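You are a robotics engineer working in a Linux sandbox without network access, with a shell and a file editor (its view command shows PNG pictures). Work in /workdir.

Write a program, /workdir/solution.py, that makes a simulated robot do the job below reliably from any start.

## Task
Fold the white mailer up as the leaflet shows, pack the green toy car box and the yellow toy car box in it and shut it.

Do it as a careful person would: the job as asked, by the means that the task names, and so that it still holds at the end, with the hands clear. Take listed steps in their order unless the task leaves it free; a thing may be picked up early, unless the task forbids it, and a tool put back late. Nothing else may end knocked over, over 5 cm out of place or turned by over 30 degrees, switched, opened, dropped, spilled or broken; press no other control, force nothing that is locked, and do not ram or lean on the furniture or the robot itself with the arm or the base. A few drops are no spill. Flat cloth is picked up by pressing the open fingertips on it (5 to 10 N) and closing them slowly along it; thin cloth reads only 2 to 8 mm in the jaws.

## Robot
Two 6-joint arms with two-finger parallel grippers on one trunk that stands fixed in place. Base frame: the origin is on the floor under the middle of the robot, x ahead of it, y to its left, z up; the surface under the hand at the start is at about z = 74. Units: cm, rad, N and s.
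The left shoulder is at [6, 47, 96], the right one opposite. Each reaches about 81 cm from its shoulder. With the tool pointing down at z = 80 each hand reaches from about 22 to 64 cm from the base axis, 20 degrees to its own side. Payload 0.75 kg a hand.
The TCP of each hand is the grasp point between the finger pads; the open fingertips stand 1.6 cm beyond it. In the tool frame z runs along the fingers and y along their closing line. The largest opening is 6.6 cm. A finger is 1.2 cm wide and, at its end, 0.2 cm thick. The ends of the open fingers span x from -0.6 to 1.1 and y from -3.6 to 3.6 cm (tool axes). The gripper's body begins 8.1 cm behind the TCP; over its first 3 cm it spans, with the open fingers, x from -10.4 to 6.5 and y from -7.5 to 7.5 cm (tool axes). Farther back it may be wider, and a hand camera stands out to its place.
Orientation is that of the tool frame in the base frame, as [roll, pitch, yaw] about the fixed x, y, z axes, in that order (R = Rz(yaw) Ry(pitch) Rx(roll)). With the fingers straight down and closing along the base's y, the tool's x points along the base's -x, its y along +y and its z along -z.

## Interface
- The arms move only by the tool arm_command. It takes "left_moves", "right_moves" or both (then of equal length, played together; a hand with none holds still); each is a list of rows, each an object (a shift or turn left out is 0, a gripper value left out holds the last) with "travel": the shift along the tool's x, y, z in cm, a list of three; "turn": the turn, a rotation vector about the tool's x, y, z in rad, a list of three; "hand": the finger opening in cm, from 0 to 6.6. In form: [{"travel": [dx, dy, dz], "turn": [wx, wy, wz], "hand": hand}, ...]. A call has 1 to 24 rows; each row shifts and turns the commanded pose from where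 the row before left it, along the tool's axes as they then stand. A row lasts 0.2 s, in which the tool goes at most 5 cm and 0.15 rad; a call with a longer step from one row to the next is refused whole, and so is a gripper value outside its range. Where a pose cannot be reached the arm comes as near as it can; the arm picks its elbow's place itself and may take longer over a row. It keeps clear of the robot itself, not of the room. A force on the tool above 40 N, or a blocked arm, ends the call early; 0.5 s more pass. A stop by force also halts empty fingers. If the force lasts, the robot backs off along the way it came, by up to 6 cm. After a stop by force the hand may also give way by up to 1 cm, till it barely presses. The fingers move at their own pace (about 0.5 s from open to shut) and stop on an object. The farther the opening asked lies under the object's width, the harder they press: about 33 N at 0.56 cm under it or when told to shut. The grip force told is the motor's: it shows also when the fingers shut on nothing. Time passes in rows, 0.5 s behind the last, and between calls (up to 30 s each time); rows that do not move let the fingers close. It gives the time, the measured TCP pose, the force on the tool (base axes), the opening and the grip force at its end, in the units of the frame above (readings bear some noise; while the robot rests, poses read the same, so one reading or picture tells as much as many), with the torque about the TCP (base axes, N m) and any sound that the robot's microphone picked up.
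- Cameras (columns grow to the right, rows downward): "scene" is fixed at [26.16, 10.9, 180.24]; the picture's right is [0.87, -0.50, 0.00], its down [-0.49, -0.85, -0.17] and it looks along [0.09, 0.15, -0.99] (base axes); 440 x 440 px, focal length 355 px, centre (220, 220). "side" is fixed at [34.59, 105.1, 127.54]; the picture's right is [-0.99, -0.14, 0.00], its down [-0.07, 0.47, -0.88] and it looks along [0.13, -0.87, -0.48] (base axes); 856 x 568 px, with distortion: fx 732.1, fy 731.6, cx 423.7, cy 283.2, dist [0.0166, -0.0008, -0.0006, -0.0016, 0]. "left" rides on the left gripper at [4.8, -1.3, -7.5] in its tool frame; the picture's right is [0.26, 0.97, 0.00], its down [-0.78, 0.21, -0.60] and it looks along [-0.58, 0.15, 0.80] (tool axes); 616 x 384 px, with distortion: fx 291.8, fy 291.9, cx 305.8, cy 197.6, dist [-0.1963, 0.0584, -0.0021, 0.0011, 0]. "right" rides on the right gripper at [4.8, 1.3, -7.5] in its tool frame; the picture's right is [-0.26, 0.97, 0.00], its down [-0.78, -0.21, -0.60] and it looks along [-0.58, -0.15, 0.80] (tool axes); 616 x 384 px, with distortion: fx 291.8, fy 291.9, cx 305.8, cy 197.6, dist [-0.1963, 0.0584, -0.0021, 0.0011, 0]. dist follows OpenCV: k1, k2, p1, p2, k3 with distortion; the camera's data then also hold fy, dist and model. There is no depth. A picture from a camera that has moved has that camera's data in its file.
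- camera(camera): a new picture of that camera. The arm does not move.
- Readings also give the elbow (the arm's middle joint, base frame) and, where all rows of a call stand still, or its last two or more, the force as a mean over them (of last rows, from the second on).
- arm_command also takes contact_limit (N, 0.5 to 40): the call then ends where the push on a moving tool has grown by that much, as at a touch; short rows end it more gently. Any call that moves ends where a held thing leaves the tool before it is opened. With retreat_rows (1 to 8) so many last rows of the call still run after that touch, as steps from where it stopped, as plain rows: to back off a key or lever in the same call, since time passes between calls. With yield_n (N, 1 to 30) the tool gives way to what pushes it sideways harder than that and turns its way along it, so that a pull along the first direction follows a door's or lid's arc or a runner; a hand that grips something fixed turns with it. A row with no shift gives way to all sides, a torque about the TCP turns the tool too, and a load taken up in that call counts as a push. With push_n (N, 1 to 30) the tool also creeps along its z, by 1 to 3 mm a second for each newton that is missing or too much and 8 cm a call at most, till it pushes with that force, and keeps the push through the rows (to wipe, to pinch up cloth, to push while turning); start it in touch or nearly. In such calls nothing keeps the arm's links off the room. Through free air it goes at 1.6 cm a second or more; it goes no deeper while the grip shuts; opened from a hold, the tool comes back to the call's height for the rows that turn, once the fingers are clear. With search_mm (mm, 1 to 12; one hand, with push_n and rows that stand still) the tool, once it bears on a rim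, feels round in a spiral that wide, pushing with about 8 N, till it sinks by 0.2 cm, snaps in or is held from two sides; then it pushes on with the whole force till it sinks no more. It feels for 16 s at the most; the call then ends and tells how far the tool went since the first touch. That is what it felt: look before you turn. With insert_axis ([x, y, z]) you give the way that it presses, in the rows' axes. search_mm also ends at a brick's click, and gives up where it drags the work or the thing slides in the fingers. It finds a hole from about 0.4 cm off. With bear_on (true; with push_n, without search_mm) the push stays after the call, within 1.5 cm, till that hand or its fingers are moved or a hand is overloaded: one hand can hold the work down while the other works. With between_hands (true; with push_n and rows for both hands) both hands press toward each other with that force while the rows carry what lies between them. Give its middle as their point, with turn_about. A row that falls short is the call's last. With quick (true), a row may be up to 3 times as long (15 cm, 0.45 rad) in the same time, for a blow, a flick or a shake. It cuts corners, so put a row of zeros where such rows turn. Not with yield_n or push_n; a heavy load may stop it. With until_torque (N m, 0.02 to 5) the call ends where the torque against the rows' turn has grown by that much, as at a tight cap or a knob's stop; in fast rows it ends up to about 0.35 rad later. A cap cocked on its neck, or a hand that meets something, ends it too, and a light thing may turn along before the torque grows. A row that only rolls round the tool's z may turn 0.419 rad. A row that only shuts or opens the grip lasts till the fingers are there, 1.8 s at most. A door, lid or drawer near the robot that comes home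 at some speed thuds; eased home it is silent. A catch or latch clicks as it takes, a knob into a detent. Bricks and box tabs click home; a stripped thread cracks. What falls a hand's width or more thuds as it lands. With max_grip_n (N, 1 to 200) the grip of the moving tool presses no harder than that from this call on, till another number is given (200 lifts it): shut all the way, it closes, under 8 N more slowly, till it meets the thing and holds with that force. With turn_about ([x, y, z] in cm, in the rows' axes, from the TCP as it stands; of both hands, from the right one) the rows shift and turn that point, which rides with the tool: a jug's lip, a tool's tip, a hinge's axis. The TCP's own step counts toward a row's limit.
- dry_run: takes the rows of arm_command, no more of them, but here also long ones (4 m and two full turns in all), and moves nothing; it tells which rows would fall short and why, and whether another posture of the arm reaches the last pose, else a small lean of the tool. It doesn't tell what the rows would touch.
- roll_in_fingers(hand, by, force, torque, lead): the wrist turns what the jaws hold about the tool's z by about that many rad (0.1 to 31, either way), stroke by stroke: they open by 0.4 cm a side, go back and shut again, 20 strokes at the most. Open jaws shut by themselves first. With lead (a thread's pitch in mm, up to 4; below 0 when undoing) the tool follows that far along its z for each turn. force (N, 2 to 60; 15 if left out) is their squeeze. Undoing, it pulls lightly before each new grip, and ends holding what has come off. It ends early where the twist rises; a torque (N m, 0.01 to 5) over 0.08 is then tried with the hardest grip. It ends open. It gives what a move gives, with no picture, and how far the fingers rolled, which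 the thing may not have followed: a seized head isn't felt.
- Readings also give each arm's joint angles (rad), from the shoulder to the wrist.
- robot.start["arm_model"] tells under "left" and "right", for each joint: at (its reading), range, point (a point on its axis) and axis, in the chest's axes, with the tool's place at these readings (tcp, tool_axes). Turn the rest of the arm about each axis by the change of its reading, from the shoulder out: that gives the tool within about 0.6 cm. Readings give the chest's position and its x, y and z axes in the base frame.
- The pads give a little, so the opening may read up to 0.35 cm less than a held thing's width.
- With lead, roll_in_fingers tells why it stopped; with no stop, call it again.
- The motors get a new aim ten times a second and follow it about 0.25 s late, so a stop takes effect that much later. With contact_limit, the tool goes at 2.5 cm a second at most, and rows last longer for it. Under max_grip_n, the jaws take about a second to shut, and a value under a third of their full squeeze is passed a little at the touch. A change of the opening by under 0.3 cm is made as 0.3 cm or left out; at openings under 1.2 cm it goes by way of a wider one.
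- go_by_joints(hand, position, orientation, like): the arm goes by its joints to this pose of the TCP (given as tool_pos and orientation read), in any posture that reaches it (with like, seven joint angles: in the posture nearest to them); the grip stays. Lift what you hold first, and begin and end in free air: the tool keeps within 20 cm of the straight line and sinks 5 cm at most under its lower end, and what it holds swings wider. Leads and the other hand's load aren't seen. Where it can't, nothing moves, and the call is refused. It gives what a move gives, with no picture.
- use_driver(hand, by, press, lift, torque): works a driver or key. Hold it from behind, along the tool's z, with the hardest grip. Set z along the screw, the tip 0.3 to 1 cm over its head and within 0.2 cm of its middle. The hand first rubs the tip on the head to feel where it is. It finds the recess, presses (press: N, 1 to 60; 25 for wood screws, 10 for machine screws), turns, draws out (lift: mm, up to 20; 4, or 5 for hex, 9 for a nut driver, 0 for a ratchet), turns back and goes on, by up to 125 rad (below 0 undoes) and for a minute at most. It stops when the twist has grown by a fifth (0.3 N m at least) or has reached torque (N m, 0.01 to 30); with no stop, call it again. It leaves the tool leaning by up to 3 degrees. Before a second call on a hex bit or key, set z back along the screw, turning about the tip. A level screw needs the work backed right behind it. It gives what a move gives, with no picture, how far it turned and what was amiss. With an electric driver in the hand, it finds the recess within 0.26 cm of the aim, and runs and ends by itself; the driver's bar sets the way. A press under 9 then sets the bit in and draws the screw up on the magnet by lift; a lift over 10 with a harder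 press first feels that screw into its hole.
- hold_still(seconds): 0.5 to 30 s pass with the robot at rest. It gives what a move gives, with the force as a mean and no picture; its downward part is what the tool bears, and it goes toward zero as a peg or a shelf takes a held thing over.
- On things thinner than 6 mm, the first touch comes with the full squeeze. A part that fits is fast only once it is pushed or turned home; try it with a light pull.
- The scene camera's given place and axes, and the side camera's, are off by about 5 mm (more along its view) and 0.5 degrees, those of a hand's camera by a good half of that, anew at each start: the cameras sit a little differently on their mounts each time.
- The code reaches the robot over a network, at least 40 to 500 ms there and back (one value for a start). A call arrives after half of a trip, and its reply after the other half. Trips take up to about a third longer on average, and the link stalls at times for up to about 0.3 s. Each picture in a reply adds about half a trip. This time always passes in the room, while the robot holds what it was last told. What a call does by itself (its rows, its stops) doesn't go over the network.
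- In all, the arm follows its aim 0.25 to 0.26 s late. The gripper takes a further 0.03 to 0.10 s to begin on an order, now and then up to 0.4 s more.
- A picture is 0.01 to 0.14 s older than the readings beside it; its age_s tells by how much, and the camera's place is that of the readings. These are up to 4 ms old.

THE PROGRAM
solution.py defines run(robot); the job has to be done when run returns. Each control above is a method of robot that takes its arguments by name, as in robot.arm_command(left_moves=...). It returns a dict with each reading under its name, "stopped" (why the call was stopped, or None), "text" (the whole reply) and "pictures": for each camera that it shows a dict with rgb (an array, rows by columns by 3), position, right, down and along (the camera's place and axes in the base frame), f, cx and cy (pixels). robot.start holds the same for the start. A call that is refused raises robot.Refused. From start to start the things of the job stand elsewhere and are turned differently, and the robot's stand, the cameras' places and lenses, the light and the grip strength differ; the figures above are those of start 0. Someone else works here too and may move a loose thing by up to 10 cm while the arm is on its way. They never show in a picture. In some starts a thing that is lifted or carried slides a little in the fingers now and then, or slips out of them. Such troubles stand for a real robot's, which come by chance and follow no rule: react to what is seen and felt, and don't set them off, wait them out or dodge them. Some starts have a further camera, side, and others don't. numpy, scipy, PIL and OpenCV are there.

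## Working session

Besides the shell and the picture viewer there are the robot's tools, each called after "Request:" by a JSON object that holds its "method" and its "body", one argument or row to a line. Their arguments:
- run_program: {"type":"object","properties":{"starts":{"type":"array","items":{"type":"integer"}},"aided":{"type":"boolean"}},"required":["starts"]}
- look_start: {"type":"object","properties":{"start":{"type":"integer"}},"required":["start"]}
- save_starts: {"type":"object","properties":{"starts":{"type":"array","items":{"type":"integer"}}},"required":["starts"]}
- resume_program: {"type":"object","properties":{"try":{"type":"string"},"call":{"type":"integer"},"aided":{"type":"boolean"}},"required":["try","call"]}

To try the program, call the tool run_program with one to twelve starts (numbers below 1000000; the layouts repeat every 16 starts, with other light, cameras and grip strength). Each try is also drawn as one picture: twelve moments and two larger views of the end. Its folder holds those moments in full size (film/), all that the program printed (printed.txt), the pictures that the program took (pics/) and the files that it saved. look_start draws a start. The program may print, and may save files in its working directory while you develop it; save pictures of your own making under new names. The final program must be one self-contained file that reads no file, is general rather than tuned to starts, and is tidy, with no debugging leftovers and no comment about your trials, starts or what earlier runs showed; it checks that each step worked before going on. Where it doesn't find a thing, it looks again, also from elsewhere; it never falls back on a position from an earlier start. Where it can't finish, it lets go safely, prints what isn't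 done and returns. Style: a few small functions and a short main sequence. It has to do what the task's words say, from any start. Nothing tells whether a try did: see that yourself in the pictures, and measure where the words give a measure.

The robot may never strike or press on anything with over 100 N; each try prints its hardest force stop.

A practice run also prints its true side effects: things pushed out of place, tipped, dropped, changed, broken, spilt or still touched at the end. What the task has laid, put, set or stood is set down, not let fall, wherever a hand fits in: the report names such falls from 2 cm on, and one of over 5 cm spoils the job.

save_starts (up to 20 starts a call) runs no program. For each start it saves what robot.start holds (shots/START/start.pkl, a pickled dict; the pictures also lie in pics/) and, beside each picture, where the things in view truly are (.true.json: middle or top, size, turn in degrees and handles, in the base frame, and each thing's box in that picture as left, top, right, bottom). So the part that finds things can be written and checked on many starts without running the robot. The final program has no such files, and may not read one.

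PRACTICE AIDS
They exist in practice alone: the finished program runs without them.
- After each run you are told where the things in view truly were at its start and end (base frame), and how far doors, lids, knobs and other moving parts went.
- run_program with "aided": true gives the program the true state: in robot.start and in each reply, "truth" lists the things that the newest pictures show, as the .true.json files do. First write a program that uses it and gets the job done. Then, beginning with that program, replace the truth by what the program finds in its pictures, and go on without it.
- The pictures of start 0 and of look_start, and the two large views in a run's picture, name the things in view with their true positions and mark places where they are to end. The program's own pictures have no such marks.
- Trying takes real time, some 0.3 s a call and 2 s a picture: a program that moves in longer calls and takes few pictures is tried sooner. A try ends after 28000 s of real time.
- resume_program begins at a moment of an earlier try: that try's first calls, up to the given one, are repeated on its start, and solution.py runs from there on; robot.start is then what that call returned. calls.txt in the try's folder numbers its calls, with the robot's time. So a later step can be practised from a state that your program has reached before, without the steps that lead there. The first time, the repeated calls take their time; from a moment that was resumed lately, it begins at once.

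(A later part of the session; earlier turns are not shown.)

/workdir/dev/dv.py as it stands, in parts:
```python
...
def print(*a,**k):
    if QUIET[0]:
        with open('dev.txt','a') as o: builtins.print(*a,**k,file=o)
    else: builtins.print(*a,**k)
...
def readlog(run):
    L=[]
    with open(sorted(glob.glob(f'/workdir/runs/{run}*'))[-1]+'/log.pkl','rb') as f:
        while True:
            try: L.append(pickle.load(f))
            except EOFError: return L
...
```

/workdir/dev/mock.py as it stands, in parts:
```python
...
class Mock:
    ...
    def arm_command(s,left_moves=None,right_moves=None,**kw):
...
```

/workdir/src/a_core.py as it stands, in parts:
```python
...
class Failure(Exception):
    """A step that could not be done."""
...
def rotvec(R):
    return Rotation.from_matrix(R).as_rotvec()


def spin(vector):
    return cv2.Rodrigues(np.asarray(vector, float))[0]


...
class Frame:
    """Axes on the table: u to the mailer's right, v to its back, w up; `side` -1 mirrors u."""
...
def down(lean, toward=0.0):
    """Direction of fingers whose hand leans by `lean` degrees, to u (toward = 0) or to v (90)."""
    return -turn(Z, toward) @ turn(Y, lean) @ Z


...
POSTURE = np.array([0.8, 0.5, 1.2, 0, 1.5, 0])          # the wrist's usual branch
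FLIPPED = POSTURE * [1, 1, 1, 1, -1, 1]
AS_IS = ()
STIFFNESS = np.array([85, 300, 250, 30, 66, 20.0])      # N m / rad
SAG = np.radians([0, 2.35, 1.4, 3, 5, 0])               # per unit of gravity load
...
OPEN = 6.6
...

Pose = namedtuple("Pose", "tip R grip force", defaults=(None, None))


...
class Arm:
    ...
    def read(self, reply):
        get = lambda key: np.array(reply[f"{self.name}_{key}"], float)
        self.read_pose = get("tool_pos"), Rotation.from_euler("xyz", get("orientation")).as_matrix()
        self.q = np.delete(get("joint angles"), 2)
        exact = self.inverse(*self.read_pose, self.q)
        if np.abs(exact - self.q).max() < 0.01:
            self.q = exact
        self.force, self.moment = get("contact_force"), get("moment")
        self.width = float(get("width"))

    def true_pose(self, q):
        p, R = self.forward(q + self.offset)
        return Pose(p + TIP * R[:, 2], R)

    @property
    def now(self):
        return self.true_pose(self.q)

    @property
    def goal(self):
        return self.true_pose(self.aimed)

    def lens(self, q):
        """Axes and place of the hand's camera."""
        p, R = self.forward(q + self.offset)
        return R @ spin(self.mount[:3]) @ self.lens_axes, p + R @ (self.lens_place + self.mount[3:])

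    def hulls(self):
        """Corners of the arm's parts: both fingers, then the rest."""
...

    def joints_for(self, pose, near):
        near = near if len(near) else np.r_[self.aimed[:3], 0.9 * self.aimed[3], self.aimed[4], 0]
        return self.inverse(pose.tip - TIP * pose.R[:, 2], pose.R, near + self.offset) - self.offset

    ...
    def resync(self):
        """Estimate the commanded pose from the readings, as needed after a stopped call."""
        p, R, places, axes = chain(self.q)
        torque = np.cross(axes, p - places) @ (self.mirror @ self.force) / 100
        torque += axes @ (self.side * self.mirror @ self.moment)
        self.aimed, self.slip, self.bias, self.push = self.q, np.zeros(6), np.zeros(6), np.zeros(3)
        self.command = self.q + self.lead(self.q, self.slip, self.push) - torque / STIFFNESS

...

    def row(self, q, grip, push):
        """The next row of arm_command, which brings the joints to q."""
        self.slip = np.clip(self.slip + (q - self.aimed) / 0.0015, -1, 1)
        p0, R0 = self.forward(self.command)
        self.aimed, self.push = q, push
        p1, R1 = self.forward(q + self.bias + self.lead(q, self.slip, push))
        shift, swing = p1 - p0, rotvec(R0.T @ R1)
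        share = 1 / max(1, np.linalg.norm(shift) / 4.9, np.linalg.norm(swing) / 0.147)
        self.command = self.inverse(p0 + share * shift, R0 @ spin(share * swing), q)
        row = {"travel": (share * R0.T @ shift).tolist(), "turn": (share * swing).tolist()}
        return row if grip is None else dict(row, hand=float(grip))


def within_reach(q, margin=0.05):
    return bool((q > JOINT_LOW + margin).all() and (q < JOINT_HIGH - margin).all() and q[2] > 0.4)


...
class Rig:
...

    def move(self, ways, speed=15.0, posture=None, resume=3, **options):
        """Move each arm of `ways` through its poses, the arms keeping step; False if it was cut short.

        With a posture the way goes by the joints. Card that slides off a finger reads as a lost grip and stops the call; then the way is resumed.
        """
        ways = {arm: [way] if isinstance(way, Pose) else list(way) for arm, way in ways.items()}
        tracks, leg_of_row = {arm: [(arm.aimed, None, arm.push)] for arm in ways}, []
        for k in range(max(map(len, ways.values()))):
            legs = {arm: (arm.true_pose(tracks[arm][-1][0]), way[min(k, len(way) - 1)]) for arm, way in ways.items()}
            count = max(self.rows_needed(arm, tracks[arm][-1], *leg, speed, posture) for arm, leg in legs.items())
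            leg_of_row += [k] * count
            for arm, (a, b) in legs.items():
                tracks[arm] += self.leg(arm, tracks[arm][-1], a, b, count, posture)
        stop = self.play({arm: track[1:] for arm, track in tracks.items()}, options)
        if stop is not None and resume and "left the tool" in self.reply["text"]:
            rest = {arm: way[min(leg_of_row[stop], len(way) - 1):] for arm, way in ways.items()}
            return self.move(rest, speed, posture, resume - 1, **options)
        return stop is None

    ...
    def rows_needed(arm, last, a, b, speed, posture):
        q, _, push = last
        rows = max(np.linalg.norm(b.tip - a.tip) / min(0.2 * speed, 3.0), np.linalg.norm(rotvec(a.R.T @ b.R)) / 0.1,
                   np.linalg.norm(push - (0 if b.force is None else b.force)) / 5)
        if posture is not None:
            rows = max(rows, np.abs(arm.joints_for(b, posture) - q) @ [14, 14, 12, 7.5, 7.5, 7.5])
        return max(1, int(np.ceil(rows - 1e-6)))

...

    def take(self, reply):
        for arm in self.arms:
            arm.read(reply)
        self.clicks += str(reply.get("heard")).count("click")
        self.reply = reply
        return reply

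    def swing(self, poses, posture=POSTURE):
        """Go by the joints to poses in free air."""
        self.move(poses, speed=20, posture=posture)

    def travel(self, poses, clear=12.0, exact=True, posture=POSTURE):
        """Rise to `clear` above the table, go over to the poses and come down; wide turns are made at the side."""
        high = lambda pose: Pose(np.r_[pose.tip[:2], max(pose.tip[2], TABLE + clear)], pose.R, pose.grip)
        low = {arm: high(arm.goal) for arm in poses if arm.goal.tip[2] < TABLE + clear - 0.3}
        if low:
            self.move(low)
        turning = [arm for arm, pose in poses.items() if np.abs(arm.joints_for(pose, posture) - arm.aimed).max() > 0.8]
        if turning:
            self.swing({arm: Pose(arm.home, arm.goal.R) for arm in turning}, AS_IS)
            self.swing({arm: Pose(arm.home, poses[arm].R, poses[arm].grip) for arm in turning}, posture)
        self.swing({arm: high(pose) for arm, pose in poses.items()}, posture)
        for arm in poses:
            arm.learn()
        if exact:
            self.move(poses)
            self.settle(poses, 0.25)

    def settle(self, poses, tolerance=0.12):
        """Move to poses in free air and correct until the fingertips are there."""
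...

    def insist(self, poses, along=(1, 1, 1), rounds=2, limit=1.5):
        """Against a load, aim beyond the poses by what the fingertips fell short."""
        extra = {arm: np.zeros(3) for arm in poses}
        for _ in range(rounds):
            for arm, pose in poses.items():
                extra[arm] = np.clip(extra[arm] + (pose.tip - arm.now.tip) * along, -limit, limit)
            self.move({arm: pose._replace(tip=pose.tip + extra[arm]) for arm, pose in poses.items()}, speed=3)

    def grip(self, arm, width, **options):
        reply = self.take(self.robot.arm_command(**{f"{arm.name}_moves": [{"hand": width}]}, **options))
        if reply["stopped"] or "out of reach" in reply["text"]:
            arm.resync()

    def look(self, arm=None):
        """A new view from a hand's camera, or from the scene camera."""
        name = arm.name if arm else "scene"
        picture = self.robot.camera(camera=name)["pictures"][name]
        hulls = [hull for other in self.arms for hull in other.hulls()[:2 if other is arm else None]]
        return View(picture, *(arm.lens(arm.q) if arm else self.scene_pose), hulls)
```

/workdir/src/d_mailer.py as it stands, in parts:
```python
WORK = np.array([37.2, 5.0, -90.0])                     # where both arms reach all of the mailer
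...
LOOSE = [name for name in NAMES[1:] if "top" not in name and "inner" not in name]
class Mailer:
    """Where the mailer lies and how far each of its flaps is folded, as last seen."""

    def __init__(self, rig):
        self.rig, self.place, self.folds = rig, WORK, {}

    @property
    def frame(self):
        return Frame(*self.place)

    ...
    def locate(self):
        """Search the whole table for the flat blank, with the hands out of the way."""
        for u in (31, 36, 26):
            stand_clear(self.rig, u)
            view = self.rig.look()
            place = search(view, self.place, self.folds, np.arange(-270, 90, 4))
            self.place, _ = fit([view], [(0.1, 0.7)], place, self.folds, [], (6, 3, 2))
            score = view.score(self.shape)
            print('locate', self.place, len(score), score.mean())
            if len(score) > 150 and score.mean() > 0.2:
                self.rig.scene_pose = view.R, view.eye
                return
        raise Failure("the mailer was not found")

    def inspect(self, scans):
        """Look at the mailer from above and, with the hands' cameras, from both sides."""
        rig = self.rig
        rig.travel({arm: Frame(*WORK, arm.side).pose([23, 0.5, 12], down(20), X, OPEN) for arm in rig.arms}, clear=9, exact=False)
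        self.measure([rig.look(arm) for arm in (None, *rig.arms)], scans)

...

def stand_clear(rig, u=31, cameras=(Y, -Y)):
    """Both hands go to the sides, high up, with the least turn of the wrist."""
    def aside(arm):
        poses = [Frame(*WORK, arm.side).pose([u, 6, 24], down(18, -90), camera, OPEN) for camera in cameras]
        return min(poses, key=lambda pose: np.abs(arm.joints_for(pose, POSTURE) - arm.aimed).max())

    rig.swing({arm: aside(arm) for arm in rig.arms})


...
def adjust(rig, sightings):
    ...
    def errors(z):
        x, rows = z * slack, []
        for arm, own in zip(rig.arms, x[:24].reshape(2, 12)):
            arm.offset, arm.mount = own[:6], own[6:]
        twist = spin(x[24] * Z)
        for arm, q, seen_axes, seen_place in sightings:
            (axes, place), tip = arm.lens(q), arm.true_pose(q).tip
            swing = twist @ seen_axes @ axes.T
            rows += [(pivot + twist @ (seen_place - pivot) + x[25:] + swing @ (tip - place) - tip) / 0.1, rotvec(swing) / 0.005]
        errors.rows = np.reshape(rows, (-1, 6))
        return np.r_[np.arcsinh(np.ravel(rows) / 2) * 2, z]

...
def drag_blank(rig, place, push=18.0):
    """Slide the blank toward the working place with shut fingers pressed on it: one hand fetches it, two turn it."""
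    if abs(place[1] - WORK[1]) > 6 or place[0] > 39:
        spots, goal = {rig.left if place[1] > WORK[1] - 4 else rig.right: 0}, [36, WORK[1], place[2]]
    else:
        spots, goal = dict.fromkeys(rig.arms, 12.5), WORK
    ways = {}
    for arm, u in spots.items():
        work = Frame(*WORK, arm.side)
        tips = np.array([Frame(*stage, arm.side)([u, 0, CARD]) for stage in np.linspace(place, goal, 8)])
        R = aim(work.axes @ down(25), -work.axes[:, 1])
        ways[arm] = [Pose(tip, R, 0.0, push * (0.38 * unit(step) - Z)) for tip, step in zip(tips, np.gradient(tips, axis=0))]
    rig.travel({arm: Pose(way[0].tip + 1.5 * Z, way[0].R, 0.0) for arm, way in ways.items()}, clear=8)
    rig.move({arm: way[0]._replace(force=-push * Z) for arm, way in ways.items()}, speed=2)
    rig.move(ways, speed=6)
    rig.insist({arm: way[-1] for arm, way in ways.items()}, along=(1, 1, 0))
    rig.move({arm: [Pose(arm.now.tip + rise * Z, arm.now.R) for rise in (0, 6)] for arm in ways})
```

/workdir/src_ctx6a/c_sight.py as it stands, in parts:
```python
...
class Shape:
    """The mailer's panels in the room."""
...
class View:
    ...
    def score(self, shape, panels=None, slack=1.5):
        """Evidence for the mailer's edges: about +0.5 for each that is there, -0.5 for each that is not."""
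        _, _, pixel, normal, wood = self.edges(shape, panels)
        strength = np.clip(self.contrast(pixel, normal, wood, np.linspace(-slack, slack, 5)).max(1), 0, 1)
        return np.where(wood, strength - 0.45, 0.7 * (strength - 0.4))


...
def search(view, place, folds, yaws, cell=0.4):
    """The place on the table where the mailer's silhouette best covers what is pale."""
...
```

```bash
cd /workdir; cp -r src src_ctx7a; python3 - <<'E'
import re
p='src/a_core.py'; s=open(p).read()
s=s.replace("AS_IS = ()\n","")
s=s.replace('''Pose = namedtuple("Pose", "tip R grip force", defaults=(None, None))
''','''# Fingertips, tool axes, opening and the push wanted there; with a posture, the way there goes by the joints.
Pose = namedtuple("Pose", "tip R grip force posture", defaults=(None, None, None))
''')
s=s.replace('''    def joints_for(self, pose, near):
        near = near if len(near) else np.r_[self.aimed[:3], 0.9 * self.aimed[3], self.aimed[4], 0]
''','''    @property
    def posture(self):
        """The branch that the wrist is in now."""
        return self.aimed * [1, 1, 1, 0.9, 1, 0]

    def joints_for(self, pose, near):
''')
s=s.replace('''        self.width = float(get("width"))
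''','''        self.width, self.squeeze = float(get("width")), float(get("gripper_force"))
''')
a=s.index("    def move(self, ways"); b=s.index("    def take(self, reply)")
s=s[:a]+'''    def move(self, ways, speed=15.0, go_on=lambda: True):
        """Move each arm of `ways` through its poses, the arms keeping step.

        Card that slides off a finger reads as a lost grip and stops the call, so a way is resumed a few times.
        """
        ways, patience = {arm: [way] if isinstance(way, Pose) else list(way) for arm, way in ways.items()}, 4
        while True:
            tracks, legs = self.plan(ways, speed)
            row = self.play(tracks)
            if row is None:
                return
            short = "out of reach" in self.reply["text"]
            if short and all(np.linalg.norm(arm.now.tip - way[-1].tip) < 0.8 for arm, way in ways.items()):
                return
            patience -= 1 if "left the tool" in self.reply["text"] else 2
            if patience < 0 or not go_on():
                raise Failure(f"a move was cut short ({self.reply['stopped'] or 'out of reach'})")
            ways = {arm: way[min(legs[row] + short, len(way) - 1):] for arm, way in ways.items()}

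    def plan(self, ways, speed):
        """Joint angles, opening and push of each arm for each row, and the way point that each row heads for."""
        tracks, legs = {arm: [(arm.aimed, None, arm.push)] for arm in ways}, []
        for k in range(max(map(len, ways.values()))):
            goals = {arm: way[min(k, len(way) - 1)] for arm, way in ways.items()}
            count = max(arm.rows_needed(tracks[arm][-1], goal, speed) for arm, goal in goals.items())
            legs += [k] * count
            for arm, goal in goals.items():
                tracks[arm] += arm.leg(tracks[arm][-1], goal, count)
        return {arm: track[1:] for arm, track in tracks.items()}, legs

    def play(self, tracks):
        """Send the tracks; gives the row at which they were stopped, or None."""
        for start in range(0, len(next(iter(tracks.values()))), 24):
            moves = {f"{arm.name}_moves": [arm.row(*step) for step in track[start:start + 24]]
                     for arm, track in tracks.items()}
            if not self.send(tracks, **moves):
                row = re.search(r"in row (\\d+)|: row (\\d+)", self.reply["text"])
                return start + (max(int(row[1] or row[2]) - 1, 0) if row else 0)
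        return None

    def send(self, arms, **arguments):
        """One call of arm_command; False if it ended early."""
        try:
            reply = self.robot.arm_command(**arguments)
        except self.robot.Refused as refusal:
            for arm in arms:
                arm.resync()
            raise Failure(f"a move was refused ({refusal})") from refusal
        for arm in self.arms:
            arm.read(reply)
        self.reply, self.clicks = reply, self.clicks + str(reply.get("heard")).count("click")
        whole = not reply["stopped"] and "out of reach" not in reply["text"]
        for arm in () if whole else arms:
            arm.resync()
        return whole

'''+s[s.index("    def swing(self, poses"):]
s=s.replace('''        self.move(poses, speed=20, posture=posture)
''','''        self.move({arm: pose._replace(posture=posture) for arm, pose in poses.items()}, speed=20)
''')
s=s.replace('''            self.swing({arm: Pose(arm.home, arm.goal.R) for arm in turning}, AS_IS)
''','''            self.move({arm: Pose(arm.home, arm.goal.R, posture=arm.posture) for arm in turning}, speed=20)
''')
s=s.replace('''        if exact:
            self.move(poses)
            self.settle(poses, 0.25)
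''','''        if before_descent:
            before_descent()
        if exact:
            self.move(poses)
            self.settle(poses, 0.25)
''').replace("def travel(self, poses, clear=12.0, exact=True, posture=POSTURE):","def travel(self, poses, clear=12.0, exact=True, posture=POSTURE, before_descent=None):")
s=s.replace('''    def insist(self, poses, along=(1, 1, 1), rounds=2, limit=1.5):
        """Against a load, aim beyond the poses by what the fingertips fell short."""
        extra = {arm: np.zeros(3) for arm in poses}
        for _ in range(rounds):
            for arm, pose in poses.items():
                extra[arm] = np.clip(extra[arm] + (pose.tip - arm.now.tip) * along, -limit, limit)
            self.move({arm: pose._replace(tip=pose.tip + extra[arm]) for arm, pose in poses.items()}, speed=3)
''','''    def insist(self, arm, pose):
        """Against a load, aim beyond a pose by what the fingertips fell short."""
        extra = np.zeros(3)
        for _ in range(2):
            extra = np.clip(extra + pose.tip - arm.now.tip, -1.5, 1.5)
            if self.play(self.plan({arm: [pose._replace(tip=pose.tip + extra)]}, 3)[0]) is not None:
                break
''')
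a=s.index("    def grip(self, arm"); b=s.index("    def look(self")
s=s[:a]+'''    def grip(self, arm, width, squeeze=200):
        self.send([arm], **{f"{arm.name}_moves": [{"hand": float(width)}]}, max_grip_n=squeeze)

'''+s[b:]
s=s.replace('''    def row(self, q, grip, push):''','''    def rows_needed(self, last, goal, speed):
        (q, _, push), start = last, self.true_pose(last[0])
        rows = [np.linalg.norm(goal.tip - start.tip) / min(0.2 * speed, 3.0), np.linalg.norm(rotvec(start.R.T @ goal.R)) / 0.1,
                np.linalg.norm(push - (0 if goal.force is None else goal.force)) / 5]
        if goal.posture is not None:
            rows.append(np.abs(self.joints_for(goal, goal.posture) - q) @ [14, 14, 12, 7.5, 7.5, 7.5])
        return max(1, int(np.ceil(max(rows) - 1e-6)))

    def leg(self, last, goal, count):
        """Joint angles, opening and push for `count` rows from the last ones to a pose."""
        (q0, _, push0), start = last, self.true_pose(last[0])
        push1 = np.zeros(3) if goal.force is None else np.asarray(goal.force, float)
        q, swing, track = q0, rotvec(start.R.T @ goal.R), []
        for t in np.arange(1, count + 1) / count:
            if goal.posture is None:
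                q = self.joints_for(Pose(start.tip + t * (goal.tip - start.tip), start.R @ spin(t * swing)), q)
            else:
                q = q0 + t * (self.joints_for(goal, goal.posture) - q0)
            if 2.98 < abs(q[5]) < 3.2:
                q[5] = np.sign(q[5]) * 2.98
            if not within_reach(q):
                raise Failure(f"the {self.name} arm cannot reach {goal.tip.round()}")
            track.append((q, goal.grip, push0 + t * (push1 - push0)))
        return track

    def row(self, q, grip, push):''')
open(p,'w').write(s)

p='src/d_mailer.py'; s=open(p).read()
s=s.replace("            print('locate', self.place, len(score), score.mean())\n","")
a=s.index("    def inspect(self"); b=s.index("def stand_clear")
s=s[:a]+'''    def track(self, view):
        """The place that best explains a scene view: the last one, adjusted, or one found by a search."""
        found = self.place
        for _ in range(2):
            found = search(view, found, self.folds, found[2] + np.arange(-36, 37, 4))
        near, far = (fit([view], [(0, 0)], start, self.folds, [], (7, 4, 2))[0] for start in (self.place, found))
        return far if self.evidence([view], far, self.folds) > self.evidence([view], near, self.folds) + 12 else near

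    @staticmethod
    def evidence(views, place, folds):
        return sum(view.score(Shape(Frame(*place), folds)).sum() for view in views)

    def confirm(self):
        """Make sure, before a hand comes down, that the mailer still lies where it was."""
        view = self.rig.look()
        place = self.track(view)
        better = self.evidence([view], place, self.folds) > self.evidence([view], self.place, self.folds) + 12
        if better and (np.abs(place - self.place) > [1, 1, 4]).any():
            raise Failure("the mailer has moved")

    def inspect(self, expected=None, *scans):
        """Look at the mailer from above and, with the hands' cameras, from both sides."""
        rig = self.rig
        rig.travel({arm: Frame(*WORK, arm.side).pose([23, 0.5, 12], down(20), X, OPEN) for arm in rig.arms}, clear=9, exact=False)
        self.measure([rig.look(arm) for arm in (None, *rig.arms)], expected or {}, scans)

    def measure(self, views, expected, scans):
        """Fit the place and the folds to views, the scene's first; each scan lists folds to be tried."""
        before = self.folds
        self.folds = max({**before, **expected}, before, key=lambda folds: self.evidence(views, self.place, folds))
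        self.place = self.track(views[0])
        self.folds = {**before, **expected}
        for scan in scans:
            self.folds = max(({**self.folds, **folds} for folds in scan), key=lambda folds: self.evidence(views, self.place, folds))
        slacks = [(0, 0)] + [(0.4, 0.15)] * (len(views) - 1)
        self.place, self.folds = fit(views, slacks, self.place, self.folds, [name for name in LOOSE if name in self.folds], (4, 3, 2))

    def angle(self, name):
        return self.folds.get(name, 0.0)

    def lies_at(self, place, slack):
        return bool((np.abs(self.place - place) < slack).all())


'''+s[b:]
s=s.replace("        errors.rows = np.reshape(rows, (-1, 6))\n","")
s=re.sub(r"    print\('adjust'.*\n","",s)
s=s.replace("    rig.insist({arm: way[-1] for arm, way in ways.items()}, along=(1, 1, 0))\n","")
s=s.replace("self.rig, self.place, self.folds = rig, WORK, {}","self.rig, self.place, self.folds, self.contents = rig, WORK, {}, set()")
s=s.replace('''"""Where the mailer lies and how far each of its flaps is folded, as last seen."""''','''"""Where the mailer lies, how far each of its flaps is folded and what is in it, as last seen."""''')
open(p,'w').write(s)
E
grep -n "max_grip_n" src/*.py | cut -c1-140; grep -rn "out of reach" runs/043_start14/calls.txt | head -3; python3 - <<'E'
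import sys; sys.path.insert(0,'/workdir/dev')
from dv import *
for l in readlog('043_start14'):
    if 'out of reach' in l['r'].get('text',''): print([x for x in l['r']['text'].split('\n') if 'reach' in x])
E
```

```text
src/a_core.py:386:        self.send([arm], **{f"{arm.name}_moves": [{"hand": float(width)}]}, max_grip_n=squeeze)
src/e_fold.py:120:    rig.grip(arm, 0, max_grip_n=25)
src/e_fold.py:131:    rig.grip(arm, 2.5, max_grip_n=200)
src/e_fold.py:219:    rig.grip(arm, 0, max_grip_n=8)
src/e_fold.py:226:    rig.grip(arm, 2.8, max_grip_n=200)
src/f_pack.py:68:        rig.grip(arm, 0, max_grip_n=CAR_GRIP)
src/f_pack.py:76:    rig.grip(arm, opening, max_grip_n=200)
["left hand out of reach, approached as far as the arm can: row 2 (row 2: the arm would meet the robot's body; short by 0.7 cm and 0.0 rad)"]
["left hand out of reach, approached as far as the arm can: row 1 (row 1: the arm would meet the robot's body; short by 1.8 cm and 0.017 rad)"]
["left hand out of reach, approached as far as the arm can: row 5 (row 5: the arm can't take that pose from this posture; short by 0.4 cm and 0.035 rad)"]
```

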